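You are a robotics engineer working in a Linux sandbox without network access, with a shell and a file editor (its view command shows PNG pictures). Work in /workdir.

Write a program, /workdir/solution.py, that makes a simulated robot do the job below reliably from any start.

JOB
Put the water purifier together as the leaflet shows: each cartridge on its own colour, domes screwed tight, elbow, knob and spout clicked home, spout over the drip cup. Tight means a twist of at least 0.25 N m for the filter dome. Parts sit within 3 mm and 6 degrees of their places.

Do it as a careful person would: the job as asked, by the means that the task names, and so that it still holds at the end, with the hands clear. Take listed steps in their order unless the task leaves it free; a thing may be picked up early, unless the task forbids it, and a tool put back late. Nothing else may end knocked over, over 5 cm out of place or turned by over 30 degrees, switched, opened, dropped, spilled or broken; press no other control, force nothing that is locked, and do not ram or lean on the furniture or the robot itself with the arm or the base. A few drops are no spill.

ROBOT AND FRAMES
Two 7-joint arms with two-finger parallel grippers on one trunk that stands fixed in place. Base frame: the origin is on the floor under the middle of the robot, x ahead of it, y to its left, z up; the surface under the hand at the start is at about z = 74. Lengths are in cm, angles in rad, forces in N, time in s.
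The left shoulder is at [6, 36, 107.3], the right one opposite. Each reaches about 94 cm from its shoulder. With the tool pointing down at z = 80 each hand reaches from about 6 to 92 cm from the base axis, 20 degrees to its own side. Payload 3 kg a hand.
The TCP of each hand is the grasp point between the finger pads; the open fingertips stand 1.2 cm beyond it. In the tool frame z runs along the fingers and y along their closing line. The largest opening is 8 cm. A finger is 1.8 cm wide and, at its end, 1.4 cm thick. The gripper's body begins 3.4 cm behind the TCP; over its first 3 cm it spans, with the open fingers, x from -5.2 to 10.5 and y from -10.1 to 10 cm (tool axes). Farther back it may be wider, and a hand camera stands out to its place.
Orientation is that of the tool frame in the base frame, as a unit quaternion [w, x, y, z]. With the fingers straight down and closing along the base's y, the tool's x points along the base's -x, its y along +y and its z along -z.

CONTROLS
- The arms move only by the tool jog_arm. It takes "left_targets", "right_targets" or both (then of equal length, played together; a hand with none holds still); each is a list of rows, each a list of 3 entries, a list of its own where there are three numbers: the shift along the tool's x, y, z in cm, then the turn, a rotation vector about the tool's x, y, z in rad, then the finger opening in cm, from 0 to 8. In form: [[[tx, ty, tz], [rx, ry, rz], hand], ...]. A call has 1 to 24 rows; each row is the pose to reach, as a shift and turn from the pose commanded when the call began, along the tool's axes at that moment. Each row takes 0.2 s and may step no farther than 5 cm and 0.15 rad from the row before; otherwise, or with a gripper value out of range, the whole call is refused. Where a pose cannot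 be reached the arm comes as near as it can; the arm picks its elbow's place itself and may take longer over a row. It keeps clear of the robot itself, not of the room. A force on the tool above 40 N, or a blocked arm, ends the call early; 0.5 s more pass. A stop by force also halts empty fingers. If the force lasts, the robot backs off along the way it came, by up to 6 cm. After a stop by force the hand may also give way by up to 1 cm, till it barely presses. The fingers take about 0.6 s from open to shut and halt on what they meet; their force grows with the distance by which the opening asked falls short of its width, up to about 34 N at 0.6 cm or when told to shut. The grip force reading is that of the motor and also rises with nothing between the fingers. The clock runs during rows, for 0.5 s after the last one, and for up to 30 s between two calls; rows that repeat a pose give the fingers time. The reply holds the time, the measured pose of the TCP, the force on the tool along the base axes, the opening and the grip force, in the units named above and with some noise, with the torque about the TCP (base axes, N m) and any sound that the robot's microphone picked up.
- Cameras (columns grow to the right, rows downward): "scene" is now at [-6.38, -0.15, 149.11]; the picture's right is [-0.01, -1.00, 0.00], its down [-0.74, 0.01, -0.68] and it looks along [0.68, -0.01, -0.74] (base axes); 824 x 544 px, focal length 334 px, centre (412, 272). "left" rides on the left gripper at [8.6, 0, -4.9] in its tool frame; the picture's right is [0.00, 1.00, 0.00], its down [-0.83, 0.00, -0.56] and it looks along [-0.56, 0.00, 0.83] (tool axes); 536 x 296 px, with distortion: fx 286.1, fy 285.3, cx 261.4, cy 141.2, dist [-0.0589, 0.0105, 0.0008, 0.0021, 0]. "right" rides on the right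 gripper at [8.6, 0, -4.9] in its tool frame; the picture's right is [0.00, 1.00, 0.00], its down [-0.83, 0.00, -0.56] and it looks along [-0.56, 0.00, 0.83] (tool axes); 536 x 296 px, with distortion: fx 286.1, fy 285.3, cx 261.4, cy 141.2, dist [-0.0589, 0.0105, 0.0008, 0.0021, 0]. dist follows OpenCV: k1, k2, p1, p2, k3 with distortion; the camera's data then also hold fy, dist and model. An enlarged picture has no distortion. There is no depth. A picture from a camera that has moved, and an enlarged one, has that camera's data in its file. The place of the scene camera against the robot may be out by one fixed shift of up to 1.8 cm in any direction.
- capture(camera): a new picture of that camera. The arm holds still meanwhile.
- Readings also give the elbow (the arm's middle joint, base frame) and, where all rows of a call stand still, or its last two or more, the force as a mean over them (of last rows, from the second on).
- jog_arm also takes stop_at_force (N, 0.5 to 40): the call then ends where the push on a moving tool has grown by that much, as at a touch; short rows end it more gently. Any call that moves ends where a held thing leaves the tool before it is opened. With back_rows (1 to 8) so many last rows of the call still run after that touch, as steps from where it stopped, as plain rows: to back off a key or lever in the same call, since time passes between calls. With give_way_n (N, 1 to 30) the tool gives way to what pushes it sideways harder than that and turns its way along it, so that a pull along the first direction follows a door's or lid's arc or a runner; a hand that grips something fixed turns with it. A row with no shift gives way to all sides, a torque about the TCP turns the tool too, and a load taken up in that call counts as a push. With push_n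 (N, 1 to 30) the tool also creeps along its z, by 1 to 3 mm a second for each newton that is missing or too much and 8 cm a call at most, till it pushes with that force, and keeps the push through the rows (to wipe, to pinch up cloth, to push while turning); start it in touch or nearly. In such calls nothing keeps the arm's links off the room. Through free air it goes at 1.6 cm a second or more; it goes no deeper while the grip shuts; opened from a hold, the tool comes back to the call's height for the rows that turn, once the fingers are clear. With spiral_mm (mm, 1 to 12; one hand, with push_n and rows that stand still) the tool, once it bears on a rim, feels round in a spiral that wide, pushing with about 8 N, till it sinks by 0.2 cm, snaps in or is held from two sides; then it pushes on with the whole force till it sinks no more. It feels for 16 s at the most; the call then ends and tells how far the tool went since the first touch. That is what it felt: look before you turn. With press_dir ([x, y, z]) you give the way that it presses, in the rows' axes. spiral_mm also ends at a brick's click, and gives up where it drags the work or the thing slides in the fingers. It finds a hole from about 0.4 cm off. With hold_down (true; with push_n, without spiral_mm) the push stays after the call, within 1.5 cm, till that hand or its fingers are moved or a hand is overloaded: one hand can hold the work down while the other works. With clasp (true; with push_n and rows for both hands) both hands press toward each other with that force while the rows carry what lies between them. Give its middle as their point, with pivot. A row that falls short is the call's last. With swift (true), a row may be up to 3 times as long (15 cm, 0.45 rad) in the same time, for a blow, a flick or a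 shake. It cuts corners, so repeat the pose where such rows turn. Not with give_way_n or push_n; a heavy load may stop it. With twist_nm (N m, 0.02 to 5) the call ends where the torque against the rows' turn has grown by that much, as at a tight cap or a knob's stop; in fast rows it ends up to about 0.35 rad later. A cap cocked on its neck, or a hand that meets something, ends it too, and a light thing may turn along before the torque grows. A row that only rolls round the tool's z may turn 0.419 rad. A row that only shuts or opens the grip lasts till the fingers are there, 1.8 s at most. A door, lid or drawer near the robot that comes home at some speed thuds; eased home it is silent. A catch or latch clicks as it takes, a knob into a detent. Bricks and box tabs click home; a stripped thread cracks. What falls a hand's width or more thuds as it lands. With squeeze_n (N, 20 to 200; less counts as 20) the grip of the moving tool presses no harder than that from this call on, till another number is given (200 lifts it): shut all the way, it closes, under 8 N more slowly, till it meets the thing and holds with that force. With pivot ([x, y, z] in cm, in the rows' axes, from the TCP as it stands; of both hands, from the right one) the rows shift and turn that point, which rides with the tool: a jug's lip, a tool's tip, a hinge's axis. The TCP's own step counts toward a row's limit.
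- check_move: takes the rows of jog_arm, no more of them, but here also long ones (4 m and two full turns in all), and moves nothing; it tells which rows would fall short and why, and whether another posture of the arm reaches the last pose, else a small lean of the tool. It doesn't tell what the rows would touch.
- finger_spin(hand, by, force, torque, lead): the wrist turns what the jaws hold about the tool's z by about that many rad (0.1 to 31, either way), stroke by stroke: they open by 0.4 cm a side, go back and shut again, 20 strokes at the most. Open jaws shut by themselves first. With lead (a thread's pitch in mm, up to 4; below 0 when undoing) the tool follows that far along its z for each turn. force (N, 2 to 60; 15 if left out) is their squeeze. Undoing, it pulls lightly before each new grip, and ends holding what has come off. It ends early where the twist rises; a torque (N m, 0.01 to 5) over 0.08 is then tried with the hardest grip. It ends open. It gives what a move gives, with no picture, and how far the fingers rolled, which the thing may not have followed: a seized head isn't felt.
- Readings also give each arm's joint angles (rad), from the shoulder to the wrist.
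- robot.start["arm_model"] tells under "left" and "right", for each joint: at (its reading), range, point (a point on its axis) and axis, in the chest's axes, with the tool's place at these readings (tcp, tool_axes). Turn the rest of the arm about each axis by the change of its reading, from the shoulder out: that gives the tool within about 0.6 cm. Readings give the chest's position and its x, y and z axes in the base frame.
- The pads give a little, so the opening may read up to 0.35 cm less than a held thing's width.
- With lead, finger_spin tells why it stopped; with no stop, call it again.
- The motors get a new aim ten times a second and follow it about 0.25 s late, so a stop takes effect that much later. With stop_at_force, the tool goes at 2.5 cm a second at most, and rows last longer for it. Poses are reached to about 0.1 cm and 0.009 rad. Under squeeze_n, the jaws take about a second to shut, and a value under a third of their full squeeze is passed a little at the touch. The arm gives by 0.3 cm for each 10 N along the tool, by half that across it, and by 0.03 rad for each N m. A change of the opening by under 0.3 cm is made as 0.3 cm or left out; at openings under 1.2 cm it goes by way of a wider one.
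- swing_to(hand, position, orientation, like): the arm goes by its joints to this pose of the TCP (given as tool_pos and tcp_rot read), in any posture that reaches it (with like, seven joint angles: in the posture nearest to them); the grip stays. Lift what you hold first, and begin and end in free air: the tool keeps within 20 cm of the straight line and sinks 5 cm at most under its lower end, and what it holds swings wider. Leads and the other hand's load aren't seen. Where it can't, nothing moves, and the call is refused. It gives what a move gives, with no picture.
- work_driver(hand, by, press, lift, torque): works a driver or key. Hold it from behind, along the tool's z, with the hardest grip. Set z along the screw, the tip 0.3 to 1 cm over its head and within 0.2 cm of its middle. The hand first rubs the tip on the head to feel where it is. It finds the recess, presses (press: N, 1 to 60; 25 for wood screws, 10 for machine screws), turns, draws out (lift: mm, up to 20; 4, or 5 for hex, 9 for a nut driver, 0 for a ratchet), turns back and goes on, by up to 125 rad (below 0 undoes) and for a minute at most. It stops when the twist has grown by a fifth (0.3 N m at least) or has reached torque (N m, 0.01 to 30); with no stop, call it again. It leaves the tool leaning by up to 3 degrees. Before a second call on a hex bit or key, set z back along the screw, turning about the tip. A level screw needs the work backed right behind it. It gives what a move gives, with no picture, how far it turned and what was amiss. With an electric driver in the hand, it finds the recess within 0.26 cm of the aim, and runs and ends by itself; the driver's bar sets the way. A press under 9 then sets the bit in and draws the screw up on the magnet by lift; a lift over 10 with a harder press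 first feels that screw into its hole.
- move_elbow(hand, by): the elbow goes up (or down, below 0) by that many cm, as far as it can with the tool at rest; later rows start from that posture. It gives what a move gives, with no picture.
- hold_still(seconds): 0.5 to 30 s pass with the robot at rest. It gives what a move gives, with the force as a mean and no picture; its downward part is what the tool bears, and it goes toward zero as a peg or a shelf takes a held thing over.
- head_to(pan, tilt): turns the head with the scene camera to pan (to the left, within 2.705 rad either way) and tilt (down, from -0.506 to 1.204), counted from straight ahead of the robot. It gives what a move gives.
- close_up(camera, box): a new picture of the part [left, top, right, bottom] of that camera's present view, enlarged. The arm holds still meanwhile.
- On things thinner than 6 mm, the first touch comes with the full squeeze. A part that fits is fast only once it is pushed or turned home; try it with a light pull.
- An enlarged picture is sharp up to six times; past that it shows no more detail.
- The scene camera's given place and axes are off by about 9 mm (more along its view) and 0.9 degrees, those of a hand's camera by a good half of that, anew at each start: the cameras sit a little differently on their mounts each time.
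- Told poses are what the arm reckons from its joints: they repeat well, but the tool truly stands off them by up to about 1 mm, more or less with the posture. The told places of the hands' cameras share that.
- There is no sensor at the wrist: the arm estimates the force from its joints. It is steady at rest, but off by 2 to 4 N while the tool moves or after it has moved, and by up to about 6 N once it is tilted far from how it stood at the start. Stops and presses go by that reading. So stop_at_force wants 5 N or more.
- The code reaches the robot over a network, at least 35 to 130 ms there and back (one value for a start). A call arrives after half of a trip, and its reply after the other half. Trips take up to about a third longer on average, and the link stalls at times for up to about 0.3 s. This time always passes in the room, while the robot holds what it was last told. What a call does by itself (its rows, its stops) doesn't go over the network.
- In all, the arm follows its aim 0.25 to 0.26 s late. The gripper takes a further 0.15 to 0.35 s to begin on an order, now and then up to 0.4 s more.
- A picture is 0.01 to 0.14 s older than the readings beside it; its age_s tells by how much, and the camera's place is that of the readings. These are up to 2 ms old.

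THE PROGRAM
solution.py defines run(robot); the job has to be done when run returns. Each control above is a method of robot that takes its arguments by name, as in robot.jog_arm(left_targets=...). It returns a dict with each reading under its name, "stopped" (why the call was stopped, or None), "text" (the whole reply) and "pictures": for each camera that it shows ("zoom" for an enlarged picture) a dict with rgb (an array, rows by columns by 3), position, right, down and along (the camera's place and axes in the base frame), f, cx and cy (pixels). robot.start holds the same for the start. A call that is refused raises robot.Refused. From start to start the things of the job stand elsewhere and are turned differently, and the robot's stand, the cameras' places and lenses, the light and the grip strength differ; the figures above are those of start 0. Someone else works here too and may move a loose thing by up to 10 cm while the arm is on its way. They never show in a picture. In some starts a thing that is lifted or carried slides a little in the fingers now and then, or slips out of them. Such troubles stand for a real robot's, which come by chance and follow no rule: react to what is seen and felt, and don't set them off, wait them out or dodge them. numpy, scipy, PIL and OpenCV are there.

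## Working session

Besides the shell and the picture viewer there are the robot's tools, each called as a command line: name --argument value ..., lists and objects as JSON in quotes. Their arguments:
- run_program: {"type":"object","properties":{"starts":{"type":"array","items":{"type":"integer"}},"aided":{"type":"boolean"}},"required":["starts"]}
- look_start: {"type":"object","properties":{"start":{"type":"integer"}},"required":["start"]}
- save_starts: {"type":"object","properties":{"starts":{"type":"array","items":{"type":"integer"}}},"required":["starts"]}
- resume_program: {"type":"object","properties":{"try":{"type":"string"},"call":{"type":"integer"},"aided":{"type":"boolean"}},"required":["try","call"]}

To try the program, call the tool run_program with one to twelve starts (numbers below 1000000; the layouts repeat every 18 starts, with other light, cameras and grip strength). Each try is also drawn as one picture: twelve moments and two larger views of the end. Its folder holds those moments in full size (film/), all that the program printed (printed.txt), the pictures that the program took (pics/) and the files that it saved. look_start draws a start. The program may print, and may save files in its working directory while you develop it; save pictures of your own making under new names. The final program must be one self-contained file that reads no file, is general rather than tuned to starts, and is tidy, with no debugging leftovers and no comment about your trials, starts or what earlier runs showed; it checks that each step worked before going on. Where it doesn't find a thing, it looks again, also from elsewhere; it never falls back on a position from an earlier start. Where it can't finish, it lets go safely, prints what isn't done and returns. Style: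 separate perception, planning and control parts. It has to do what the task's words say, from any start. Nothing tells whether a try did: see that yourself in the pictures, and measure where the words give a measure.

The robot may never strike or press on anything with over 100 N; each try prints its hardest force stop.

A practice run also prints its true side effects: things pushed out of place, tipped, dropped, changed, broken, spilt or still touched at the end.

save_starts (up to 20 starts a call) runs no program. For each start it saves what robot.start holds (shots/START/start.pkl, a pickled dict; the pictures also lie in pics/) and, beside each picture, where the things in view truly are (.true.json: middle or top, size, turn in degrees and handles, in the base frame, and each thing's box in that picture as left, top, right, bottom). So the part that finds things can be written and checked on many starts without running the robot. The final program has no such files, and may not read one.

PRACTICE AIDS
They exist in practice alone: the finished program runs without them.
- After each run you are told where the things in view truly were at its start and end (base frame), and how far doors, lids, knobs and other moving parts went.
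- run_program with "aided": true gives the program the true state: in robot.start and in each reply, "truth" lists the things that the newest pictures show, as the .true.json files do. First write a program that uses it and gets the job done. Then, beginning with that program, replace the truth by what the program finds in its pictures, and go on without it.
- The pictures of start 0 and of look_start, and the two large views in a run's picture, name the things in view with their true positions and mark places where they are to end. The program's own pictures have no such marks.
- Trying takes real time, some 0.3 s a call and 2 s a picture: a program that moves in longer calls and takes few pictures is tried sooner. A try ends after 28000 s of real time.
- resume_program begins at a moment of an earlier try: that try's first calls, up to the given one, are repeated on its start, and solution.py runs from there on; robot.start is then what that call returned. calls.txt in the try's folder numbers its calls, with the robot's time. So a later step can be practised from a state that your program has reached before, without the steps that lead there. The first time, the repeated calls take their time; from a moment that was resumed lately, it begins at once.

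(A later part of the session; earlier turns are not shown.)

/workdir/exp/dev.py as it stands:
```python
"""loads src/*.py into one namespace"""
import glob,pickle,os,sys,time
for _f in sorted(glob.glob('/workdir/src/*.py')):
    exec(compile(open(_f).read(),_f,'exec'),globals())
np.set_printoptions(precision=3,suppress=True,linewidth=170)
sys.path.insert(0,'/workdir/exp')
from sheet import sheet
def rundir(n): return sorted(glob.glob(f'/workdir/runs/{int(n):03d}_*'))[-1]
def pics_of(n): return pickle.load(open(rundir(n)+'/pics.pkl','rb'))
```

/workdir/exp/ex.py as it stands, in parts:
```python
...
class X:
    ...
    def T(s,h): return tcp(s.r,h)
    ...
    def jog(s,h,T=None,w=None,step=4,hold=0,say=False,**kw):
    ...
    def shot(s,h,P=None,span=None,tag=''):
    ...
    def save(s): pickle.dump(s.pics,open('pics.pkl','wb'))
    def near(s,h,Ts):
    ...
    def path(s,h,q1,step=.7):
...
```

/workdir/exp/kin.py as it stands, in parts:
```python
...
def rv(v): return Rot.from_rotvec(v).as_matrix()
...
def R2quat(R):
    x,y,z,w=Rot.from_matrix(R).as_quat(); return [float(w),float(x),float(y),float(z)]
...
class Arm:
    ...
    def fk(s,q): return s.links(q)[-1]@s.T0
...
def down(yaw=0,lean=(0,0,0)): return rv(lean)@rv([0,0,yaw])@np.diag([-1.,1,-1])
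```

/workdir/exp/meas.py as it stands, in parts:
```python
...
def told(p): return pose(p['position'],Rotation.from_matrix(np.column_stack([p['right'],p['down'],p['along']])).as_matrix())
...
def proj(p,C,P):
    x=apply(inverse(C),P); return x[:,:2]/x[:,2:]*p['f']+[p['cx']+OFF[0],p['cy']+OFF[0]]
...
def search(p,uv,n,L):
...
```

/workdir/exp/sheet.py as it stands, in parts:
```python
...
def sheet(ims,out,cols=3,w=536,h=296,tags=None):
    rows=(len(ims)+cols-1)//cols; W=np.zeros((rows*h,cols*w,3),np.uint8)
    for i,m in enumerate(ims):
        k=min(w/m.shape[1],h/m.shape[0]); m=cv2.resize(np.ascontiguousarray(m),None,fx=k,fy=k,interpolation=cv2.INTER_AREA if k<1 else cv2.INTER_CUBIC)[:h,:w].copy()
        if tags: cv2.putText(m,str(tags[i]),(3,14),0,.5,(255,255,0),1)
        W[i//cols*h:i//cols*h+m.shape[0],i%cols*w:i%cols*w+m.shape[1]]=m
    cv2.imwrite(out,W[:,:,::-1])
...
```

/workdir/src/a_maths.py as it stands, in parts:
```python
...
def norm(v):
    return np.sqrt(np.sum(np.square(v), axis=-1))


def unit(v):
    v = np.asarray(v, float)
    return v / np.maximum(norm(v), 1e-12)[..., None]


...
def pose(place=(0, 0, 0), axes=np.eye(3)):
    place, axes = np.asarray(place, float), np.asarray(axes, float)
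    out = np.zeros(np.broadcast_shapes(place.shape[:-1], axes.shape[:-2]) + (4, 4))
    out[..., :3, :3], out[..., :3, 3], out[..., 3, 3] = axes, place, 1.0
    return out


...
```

View /workdir/pics/s.png

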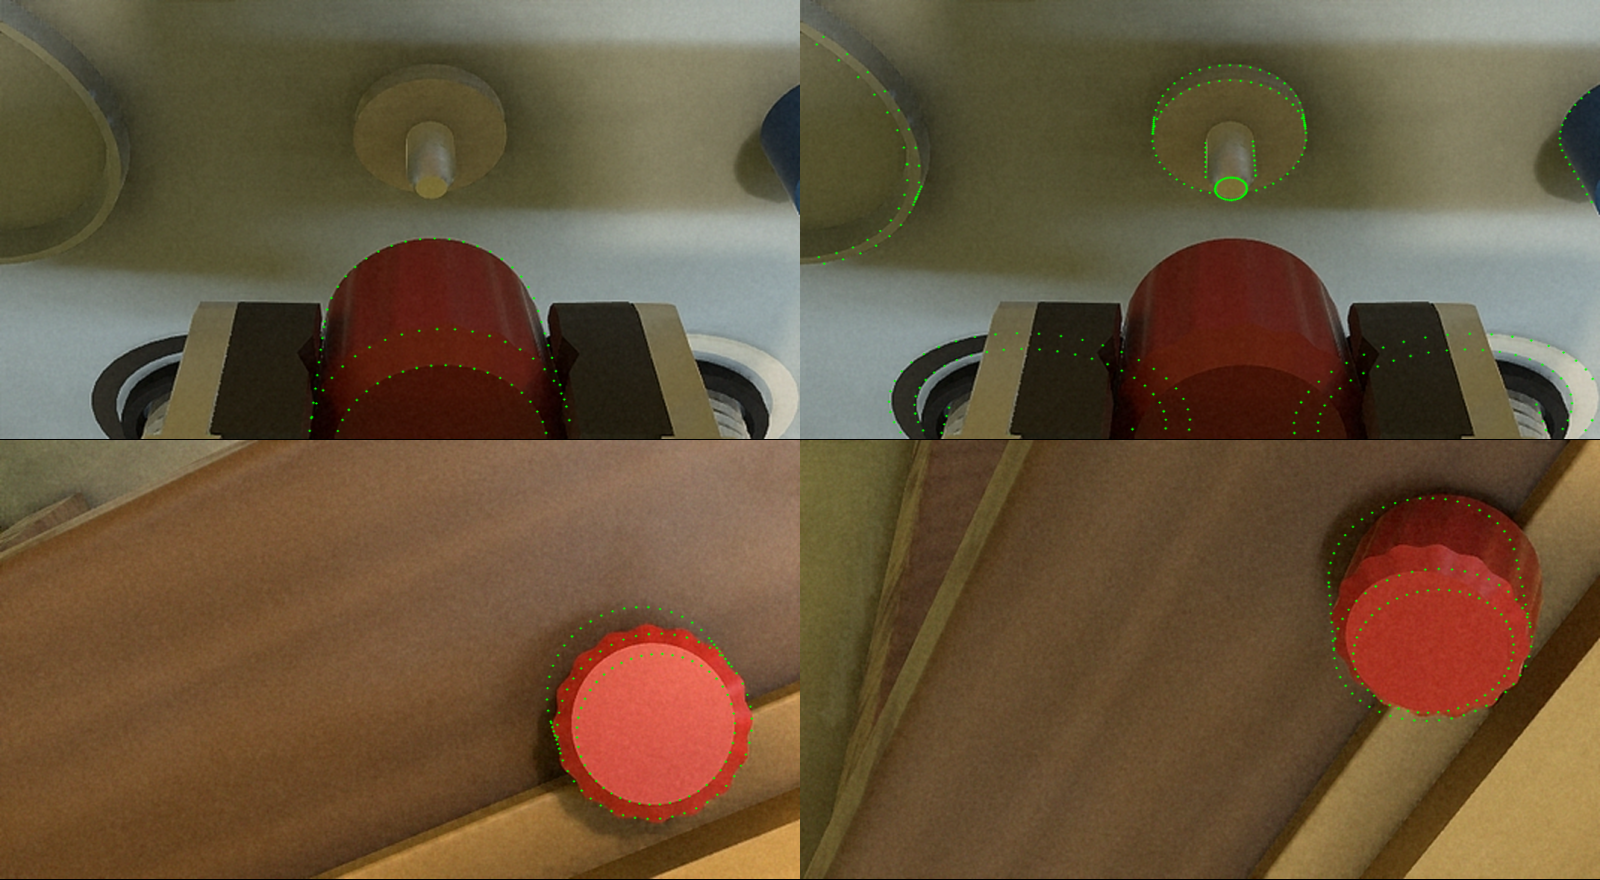

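```bash
cd /workdir
cat > solution.py <<'E'
import sys; sys.path.insert(0,'/workdir/exp')
from ex import *
def run(robot):
    x=X(robot); h='right'; A=x.A[h]; print(x.q(h))
    def sw(q,like=True):
        q=np.array(q); T=A.fk(q); c=x.r['clock']
        try: x.r=robot.swing_to(hand=h,position=[float(v) for v in T[:3,3]],orientation=R2quat(T[:3,:3]),**({'like':[float(v) for v in q]} if like else {})); res='ok %s dt %.1f %s'%((x.q(h)-q).round(2),x.r['clock']-c,x.r['stopped']); x.cmd[h]=T
        except robot.Refused as e: res='REF '+str(e)
        print(q.round(2),T[:3,3].round(0),T[:3,2].round(2),res)
    q0=x.q(h); q1,T=x.near(h,[pose(down(0)@rv([0,-np.pi/4,0]),[64,-42,74+10.8+15])]); print(q1)
    sw(q1); sw(q1,False)
    for s in (.1,.2,.3,.4,.5,.6,.8,1): sw(q0+(q1-q0)*s)
    for d in ([.4,0,0,0,0,0,0],[.4,0,0,-.3,0,0,0]):
        sw(q0+d); 
        for s in (.5,1): sw(q0+d+(q1-q0)*s)
    for q in ([.5,0,0,2.2,0,1,0],[.5,0,0,2.2,0,.3,0],[.5,.1,0,2.2,0,0,0],[.5,.1,0,2.2,0,-.3,0],[.5,0,0,2.2,0,1,0],[.5,.1,0,2.2,0,-.3,-3],[.5,-.3,0,2.3,1.2,1,-3],[.5,-.3,0,2.3,-1.2,1,1],[.5,-.1,0,1.9,0,2,0]): sw(q)
E
```

```text
(no output)
```

resume_program --try "runs/009_start2" --call 40 --aided true

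```text
start 2: the program ran to its end; ended at 95 s after 25 calls; force stops 0; side effects: wp dome1 is still touched; pressed on wall hall with the arm or base; picture: runs/012_start2/film.png
truly, at the start (base frame, cm): purifier base middle [67.0, -18.6, 77.1], turned -94.0 degrees; sealing ring middle [51.6, -3.9, 75.7], turned -97.0 degrees; sediment cartridge middle [53.0, 14.5, 78.2], turned -60.0 degrees; cartridge stopper middle [43.1, -4.1, 75.3], turned 176.0 degrees; sealing ring middle [50.8, -11.4, 75.7], turned -97.0 degrees; carbon cartridge middle [55.4, 6.6, 78.2], turned -165.0 degrees; cartridge stopper middle [40.9, -41.4, 75.3], turned -132.0 degrees; sealing ring middle [49.9, -18.8, 75.7], turned -97.0 degrees; mineral cartridge middle [67.2, 14.5, 78.2], turned -165.0 degrees; cartridge stopper middle [54.2, -25.7, 75.3], turned -98.0 degrees; drip cup middle [61.2, -53.1, 74.9], turned 4.0 degrees; drip grid middle [38.5, -50.4, 75.1], turned -1.0 degrees; filter dome middle [47.2, -52.4, 76.7], turned -125.0 degrees; filter dome middle [65.2, -43.5, 76.7], turned -118.0 degrees; filter dome middle [78.6, -44.4, 76.7], turned -165.0 degrees; hose elbow middle [43.4, 6.3, 75.0], turned -107.0 degrees
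truly, at the end (base frame, cm): purifier base middle [67.0, -18.6, 77.1], turned -94.0 degrees; sealing ring middle [51.6, -3.9, 75.7], turned -97.0 degrees; sediment cartridge middle [53.0, 14.5, 78.2], turned -60.0 degrees; cartridge stopper middle [43.1, -4.1, 75.3], turned 176.0 degrees; sealing ring middle [50.9, -11.4, 75.7], turned -97.0 degrees; carbon cartridge middle [71.5, -19.0, 82.8], turned -169.0 degrees; cartridge stopper middle [40.9, -41.4, 75.3], turned -132.0 degrees; sealing ring middle [49.9, -18.8, 75.7], turned -97.0 degrees; mineral cartridge middle [67.2, 14.5, 78.2], turned -165.0 degrees; cartridge stopper middle [54.2, -25.7, 75.3], turned -98.0 degrees; drip cup middle [61.2, -53.1, 74.9], turned 4.0 degrees; drip grid middle [38.5, -50.4, 75.1], turned -1.0 degrees; filter dome middle [47.2, -52.4, 76.7], turned -125.0 degrees; filter dome middle [35.9, -19.8, 116.5], turned 119.0 degrees; filter dome middle [78.6, -44.4, 76.7], turned -165.0 degrees; hose elbow middle [43.4, 6.3, 75.0], turned -107.0 degrees
 -1.04 -0.12 -0.07] [ 63. -40. 100.] [ 0.64 -0.07 -0.76] ok [-0.05  0.    0.04 -0.01 -0.05  0.    0.04] dt 1.3 None
[ 0.04  0.08 -0.29  2.44 -1.   -0.15  0.07] [ 63. -41. 100.] [ 0.65 -0.05 -0.76] ok [-0.02  0.    0.02 -0.   -0.02  0.    0.01] dt 1.0 None
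[-0.    0.11 -0.27  2.44 -0.92 -0.23  0.36] [ 63. -41. 100.] [ 0.68 -0.02 -0.74] ok [-0.   -0.    0.    0.01  0.05 -0.   -0.04] dt 1.2 None
[-0.04  0.14 -0.24  2.44 -0.85 -0.3   0.64] [ 64. -42. 100.] [ 0.71 -0.   -0.71] ok [-0.06 -0.    0.07  0.01  0.04  0.01 -0.05] dt 1.2 None
[ 0.57 -0.   -0.37  2.43 -1.23  0.07 -0.79] [ 59. -18. 101.] [ 0.63  0.06 -0.77] REF it found no way there; nothing moved
[ 0.46  0.07 -0.31  2.44 -1.04 -0.12 -0.07] [ 60. -18. 100.] [ 0.62  0.18 -0.76] REF it found no way there; nothing moved
[ 0.36  0.14 -0.24  2.44 -0.85 -0.3   0.64] [ 62. -19. 100.] [ 0.65  0.28 -0.71] ok [-0.06 -0.01  0.06  0.01  0.03  0.01 -0.04] dt 2.3 None
[ 0.57 -0.   -0.37  2.13 -1.23  0.07 -0.79] [ 68. -16. 116.] [ 0.83  0.1  -0.55] REF it found no way there; nothing moved
[ 0.46  0.07 -0.31  2.14 -1.04 -0.12 -0.07] [ 69. -16. 115.] [ 0.81  0.22 -0.54] REF it found no way there; nothing moved
[ 0.36  0.14 -0.24  2.14 -0.85 -0.3   0.64] [ 71. -17. 115.] [ 0.83  0.3  -0.48] ok [-0.1  -0.    0.11  0.01  0.04  0.01 -0.04] dt 2.2 None
[0.5 0.  0.  2.2 0.  1.  0. ] [ 51. -11. 102.] [-0.05 -0.03 -1.  ] REF it found no way there; nothing moved
[0.5 0.  0.  2.2 0.  0.3 0. ] [ 62.  -6. 112.] [ 0.53  0.29 -0.8 ] REF it found no way there; nothing moved
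[0.5 0.1 0.  2.2 0.  0.  0. ] [ 65.  -4. 111.] [ 0.65  0.36 -0.67] ok [-0.02  0.    0.01 -0.   -0.05 -0.    0.05] dt 2.1 None
[ 0.5  0.1  0.   2.2  0.  -0.3  0. ] [ 66.  -3. 118.] [ 0.8   0.44 -0.42] ok [ 0.07 -0.   -0.07 -0.   -0.01  0.    0.02] dt 1.2 None
[0.5 0.  0.  2.2 0.  1.  0. ] [ 51. -11. 102.] [-0.05 -0.03 -1.  ] ok [-0.01  0.    0.    0.    0.   -0.   -0.01] dt 2.5 None
[ 0.5  0.1  0.   2.2  0.  -0.3 -3. ] [ 66.  -3. 118.] [ 0.8   0.44 -0.42] REF it found no way there; nothing moved
[ 0.5 -0.3  0.   2.3  1.2  1.  -3. ] [ 46.  -1. 120.] [-0.06  0.86 -0.5 ] ok [ 0.01  0.   -0.01 -0.   -0.    0.    0.  ] dt 5.0 None
[ 0.5 -0.3  0.   2.3 -1.2  1.   1. ] [ 57. -21. 120.] [ 0.7  -0.51 -0.5 ] ok [ 0.52 -0.19 -0.34  0.28  2.5  -0.78 -3.71] dt 2.8 stopped (right hand): the arm was blocked; the commanded pose is now the measured one
[ 0.5 -0.1  0.   1.9  0.   2.   0. ] [ 40. -17. 117.] [-0.54 -0.29 -0.79] ok [-0.02 -0.    0.02  0.   -0.    0.    0.  ] dt 4.9 None
```

```bash
cd /workdir && cut -c1-200 runs/012_start2/printed.txt | head -12; cd exp; python3 - <<'E'
from ex import *
import re
m=pickle.load(open('/workdir/shots/2/start.pkl','rb'))['arm_model']; A=Arm(m['right'],np.array([0,0,107.3]))
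L=open('/workdir/runs/012_start2/printed.txt').read().split('\n'); f=lambda s:np.array(s.split(),float)
q=f(re.search(r'\[(.*?)\]',L[0]).group(1)); a=np.array([-.707,0,-.707])
for l in L[2:]:
    g=re.findall(r'\[(.*?)\]',l)
    if len(g)<3: continue
    q1=f(g[0]); Ts=np.array([A.fk(q+(q1-q)*s) for s in np.linspace(0,1,21)]); ax=Ts[:,:3,:3]@a; tilt=np.degrees(np.arccos(ax[:,2])); mouth=Ts[:,2,3]-10.8*ax[:,2]
    print('REF' if 'REF' in l else 'ok ','dq %.2f'%np.abs(q1-q).max(),'tilt',tilt[[0,-1]].round(0),tilt.max().round(0),'tool lean',np.degrees(np.arccos(-Ts[[0,10,-1],2,2])).round(0),'sink %.1f %.1f'%(min(Ts[0,2,3],Ts[-1,2,3])-Ts[:,2,3].min(),min(mouth[0],mouth[-1])-mouth.min()),'rot %.2f'%np.linalg.norm(Rot.from_matrix(Ts[0,:3,:3].T@Ts[-1,:3,:3]).as_rotvec()), 'dist %.0f'%np.linalg.norm(Ts[0,:3,3]-Ts[-1,:3,3]))
    if 'REF' not in l: q=q1+f(g[3])
E
```

```text
[ 0.169 -0.002 -0.368  2.431 -1.227  0.073 -0.789]
[-0.044  0.141 -0.245  2.44  -0.847 -0.304  0.642]
[-0.04  0.14 -0.24  2.44 -0.85 -0.3   0.64] [ 64. -42. 100.] [ 0.71 -0.   -0.71] REF it found no way there; nothing moved
[-0.04  0.14 -0.24  2.44 -0.85 -0.3   0.64] [ 64. -42. 100.] [ 0.71 -0.   -0.71] ok [-1.26  0.07  1.48 -0.07  0.45  0.55 -1.14] dt 4.4 stopped (right hand): the arm was blocked (forearm on something o
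[ 0.15  0.01 -0.36  2.43 -1.19  0.04 -0.65] [ 62. -40. 101.] [ 0.61 -0.17 -0.77] ok [-0.28 -0.    0.29  0.    0.02  0.01 -0.02] dt 3.4 None
[ 0.13  0.03 -0.34  2.43 -1.15 -0.   -0.5 ] [ 62. -40. 100.] [ 0.62 -0.14 -0.77] ok [-0.27 -0.    0.27 -0.   -0.01  0.01  0.  ] dt 1.2 None
[ 0.1   0.04 -0.33  2.43 -1.11 -0.04 -0.36] [ 62. -40. 100.] [ 0.62 -0.12 -0.77] ok [-0.25 -0.    0.25 -0.   -0.02  0.01  0.01] dt 1.3 None
[ 0.08  0.06 -0.32  2.43 -1.07 -0.08 -0.22] [ 62. -40. 100.] [ 0.63 -0.09 -0.77] ok [-0.22  0.    0.22 -0.01 -0.07  0.01  0.06] dt 1.1 None
[ 0.06  0.07 -0.31  2.44 -1.04 -0.12 -0.07] [ 63. -40. 100.] [ 0.64 -0.07 -0.76] ok [-0.05  0.    0.04 -0.01 -0.05  0.    0.04] dt 1.3 None
[ 0.04  0.08 -0.29  2.44 -1.   -0.15  0.07] [ 63. -41. 100.] [ 0.65 -0.05 -0.76] ok [-0.02  0.    0.02 -0.   -0.02  0.    0.01] dt 1.0 None
[-0.    0.11 -0.27  2.44 -0.92 -0.23  0.36] [ 63. -41. 100.] [ 0.68 -0.02 -0.74] ok [-0.   -0.    0.    0.01  0.05 -0.   -0.04] dt 1.2 None
[-0.04  0.14 -0.24  2.44 -0.85 -0.3   0.64] [ 64. -42. 100.] [ 0.71 -0.   -0.71] ok [-0.06 -0.    0.07  0.01  0.04  0.01 -0.05] dt 1.2 None
REF dq 1.43 tilt [71.  1.] 71.0 tool lean [40. 40. 45.] sink 0.0 0.0 rot 1.87 dist 3
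ok  dq 1.43 tilt [71.  1.] 71.0 tool lean [40. 40. 45.] sink 0.0 0.0 rot 1.87 dist 3
ok  dq 1.60 tilt [27. 66.] 66.0 tool lean [27. 31. 39.] sink 2.7 1.2 rot 0.97 dist 4
ok  dq 0.27 tilt [66. 60.] 66.0 tool lean [39. 39. 39.] sink 0.0 0.0 rot 0.19 dist 1
ok  dq 0.26 tilt [60. 53.] 60.0 tool lean [39. 39. 40.] sink 0.0 0.0 rot 0.20 dist 1
ok  dq 0.24 tilt [53. 46.] 53.0 tool lean [39. 39. 40.] sink 0.0 0.0 rot 0.19 dist 0
ok  dq 0.21 tilt [46. 39.] 46.0 tool lean [40. 40. 40.] sink 0.0 0.0 rot 0.19 dist 0
ok  dq 0.10 tilt [39. 31.] 39.0 tool lean [40. 41. 41.] sink 0.0 0.0 rot 0.18 dist 1
ok  dq 0.28 tilt [32. 16.] 32.0 tool lean [41. 42. 43.] sink 0.0 0.0 rot 0.39 dist 1
ok  dq 0.32 tilt [16.  1.] 16.0 tool lean [43. 44. 45.] sink 0.0 0.0 rot 0.35 dist 1
REF dq 1.38 tilt [ 1. 71.] 71.0 tool lean [44. 40. 40.] sink 0.0 0.0 rot 2.15 dist 24
REF dq 0.66 tilt [ 1. 39.] 39.0 tool lean [44. 42. 40.] sink 0.0 0.0 rot 1.22 dist 23
ok  dq 0.46 tilt [1. 1.] 1.0 tool lean [44. 45. 45.] sink 0.0 0.0 rot 0.39 dist 23
REF dq 1.39 tilt [ 1. 84.] 84.0 tool lean [45. 49. 57.] sink 0.0 0.0 rot 1.89 dist 18
REF dq 0.67 tilt [ 1. 48.] 48.0 tool lean [45. 50. 57.] sink 0.0 0.0 rot 0.99 dist 17
ok  dq 0.31 tilt [ 1. 17.] 17.0 tool lean [45. 53. 61.] sink 0.0 0.0 rot 0.30 dist 17
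REF dq 1.29 tilt [17. 48.] 48.0 tool lean [61. 33.  3.] sink 0.0 0.3 rot 1.12 dist 24
REF dq 0.81 tilt [17.  8.] 17.0 tool lean [61. 51. 37.] sink 0.0 0.0 rot 0.43 dist 15
ok  dq 0.81 tilt [17.  3.] 17.0 tool lean [61. 56. 48.] sink 0.0 0.0 rot 0.25 dist 14
ok  dq 0.30 tilt [ 3. 20.] 20.0 tool lean [48. 57. 65.] sink 0.0 0.0 rot 0.30 dist 7
ok  dq 1.30 tilt [20. 48.] 48.0 tool lean [65. 31.  3.] sink 0.0 0.3 rot 1.20 dist 23
REF dq 2.99 tilt [ 48. 110.] 110.0 tool lean [ 3. 31. 65.] sink 0.0 0.3 rot 3.03 dist 23
ok  dq 2.99 tilt [48. 56.] 56.0 tool lean [ 3. 29. 60.] sink 0.0 0.0 rot 2.50 dist 22
ok  dq 4.00 tilt [56. 37.] 56.0 tool lean [60.  8. 60.] sink 7.3 7.6 rot 2.52 dist 24
ok  dq 2.71 tilt [50. 83.] 83.0 tool lean [59. 37. 38.] sink 0.1 2.2 rot 2.32 dist 13
```

```bash
cd /workdir
cd exp && cat > top.py <<'E'
from meas import *
def topview(p,C,k=3,xs=(0,130),ys=(-85,85),z=74):
    X,Y=np.meshgrid(np.arange(xs[1],xs[0],-1/k),np.arange(ys[1],ys[0],-1/k),indexing='ij')
    uv=proj(p,C,np.stack([X,Y,0*X+z],-1).reshape(-1,3)).reshape(*X.shape,2).astype(np.float32)
    return cv2.remap(p['rgb'],uv[...,0],uv[...,1],cv2.INTER_LINEAR)
if __name__=='__main__':
  o=[]
  for n in range(18):
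    s=pickle.load(open(f'/workdir/shots/{n}/start.pkl','rb')); p=s['pictures']['scene']; m=topview(p,told(p),2.5)
    for y in(-50,0,50): m[:,int((85-y)*2.5)]=(0,255,255)
    m[int((130-50)*2.5)]=(0,255,255); o.append(m)
  sheet(o,'/workdir/pics/s.png',6,425,325,tags=list(range(18)))
E
python3 top.py
```

```text
(no output)
```

View /workdir/pics/s.png

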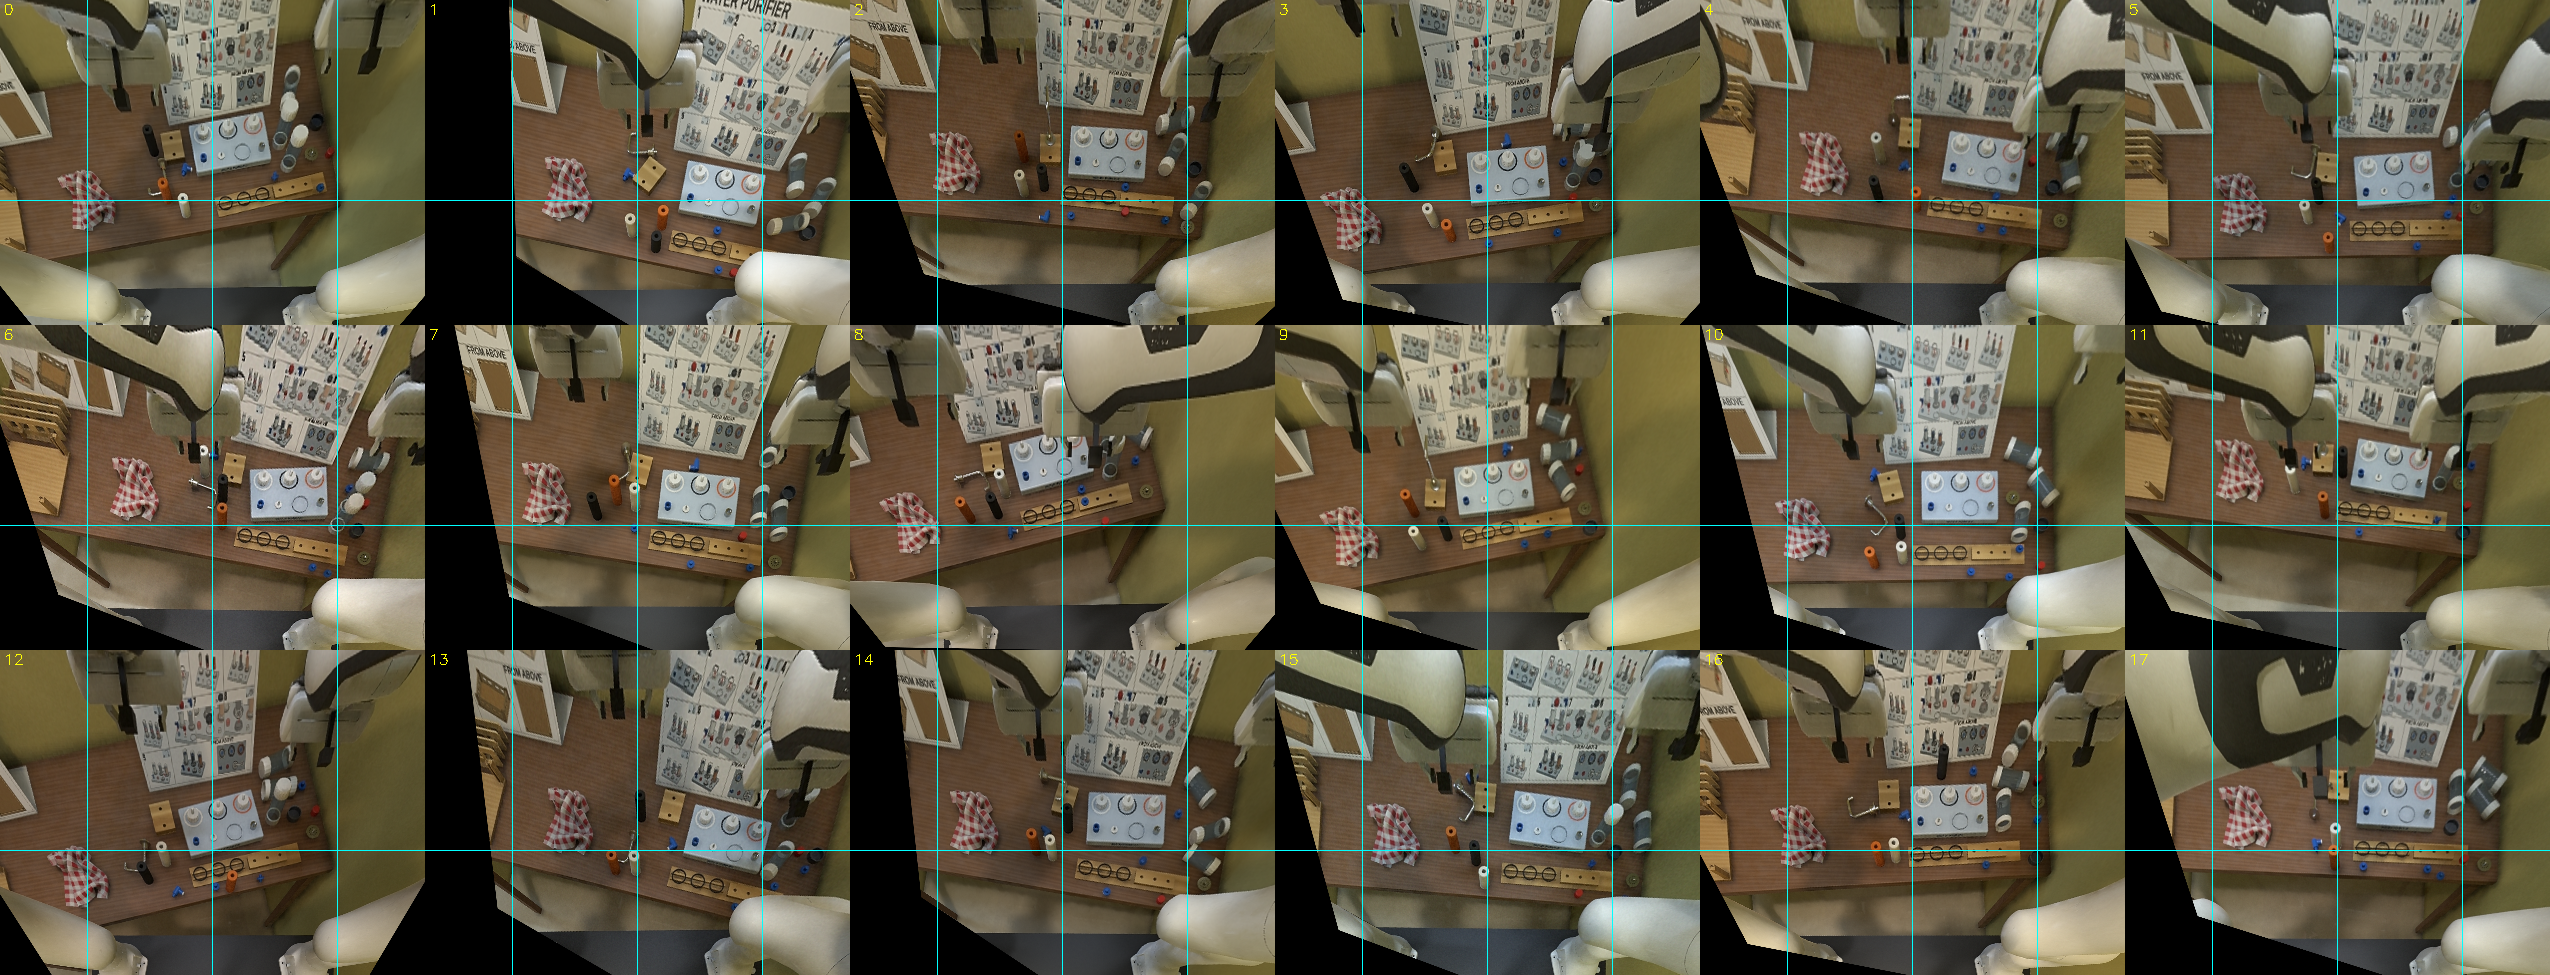

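```bash
cd /workdir && cat > solution.py <<'E'
import sys; sys.path.insert(0,'/workdir/exp')
from ex import *
def run(robot):
    t0=time.time(); x=X(robot)
    for h,y in(('left',36),('right',-36)):
        T=x.cmd[h].copy(); d=T[:2,3]-[6,y]; T[:2,3]=[6,y]+42*unit(d); T[2,3]=122; x.jog(h,T)
    t1=time.time(); p=x.shot('scene'); C=pose(np.array([p['right'],p['down'],p['along']]).T,p['position'])
    B=[t for t in (p['truth'] or [])+robot.start['truth'] if t['name']=='purifier base'][0]; F=pose(rv([0,0,np.radians(B['yaw'])]),B['centre'][:2]+[74])
    W=np.array([np.linalg.inv(C)@F@[a,b,c,1] for a in(-55,42) for b in(-33,30) for c in(0,8)]); uv=W[:,:2]/W[:,2:3]*p['f']+[p['cx'],p['cy']]
    lo,hi=np.maximum(uv.min(0),0),np.minimum(uv.max(0),[824,544]); s=np.array([165,109]); n=np.ceil((hi-lo-15)/(s-15)).astype(int)
    for v in np.linspace(lo[1],hi[1]-s[1],n[1]):
        for u in np.linspace(lo[0],hi[0]-s[0],n[0]):
            r=robot.close_up(camera='scene',box=[int(u),int(v),int(u)+165,int(v)+109]); z=r['pictures']['zoom']; z.update(cam='scene',tag='tile',truth=r.get('truth'),q=p['q'],tool=p['tool'],width=p['width']); x.pics.append(z)
    for h in('left','right'):
        r=robot.close_up(camera=h,box=[0,0,536,296]); z=r['pictures']['zoom']; z.update(cam=h,tag='hand',truth=r.get('truth'),q=p['q'],tool=p['tool'],width=p['width']); x.pics.append(z)
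    x.pics[0]['start']={k:v for k,v in robot.start.items() if k!='pictures'}
    x.save(); print('t %.0f'%(t0%1000),'move %.1f'%(t1-t0),x.r['clock'],'pics %.1f'%(time.time()-t1),n)
E
```

```text
(no output)
```

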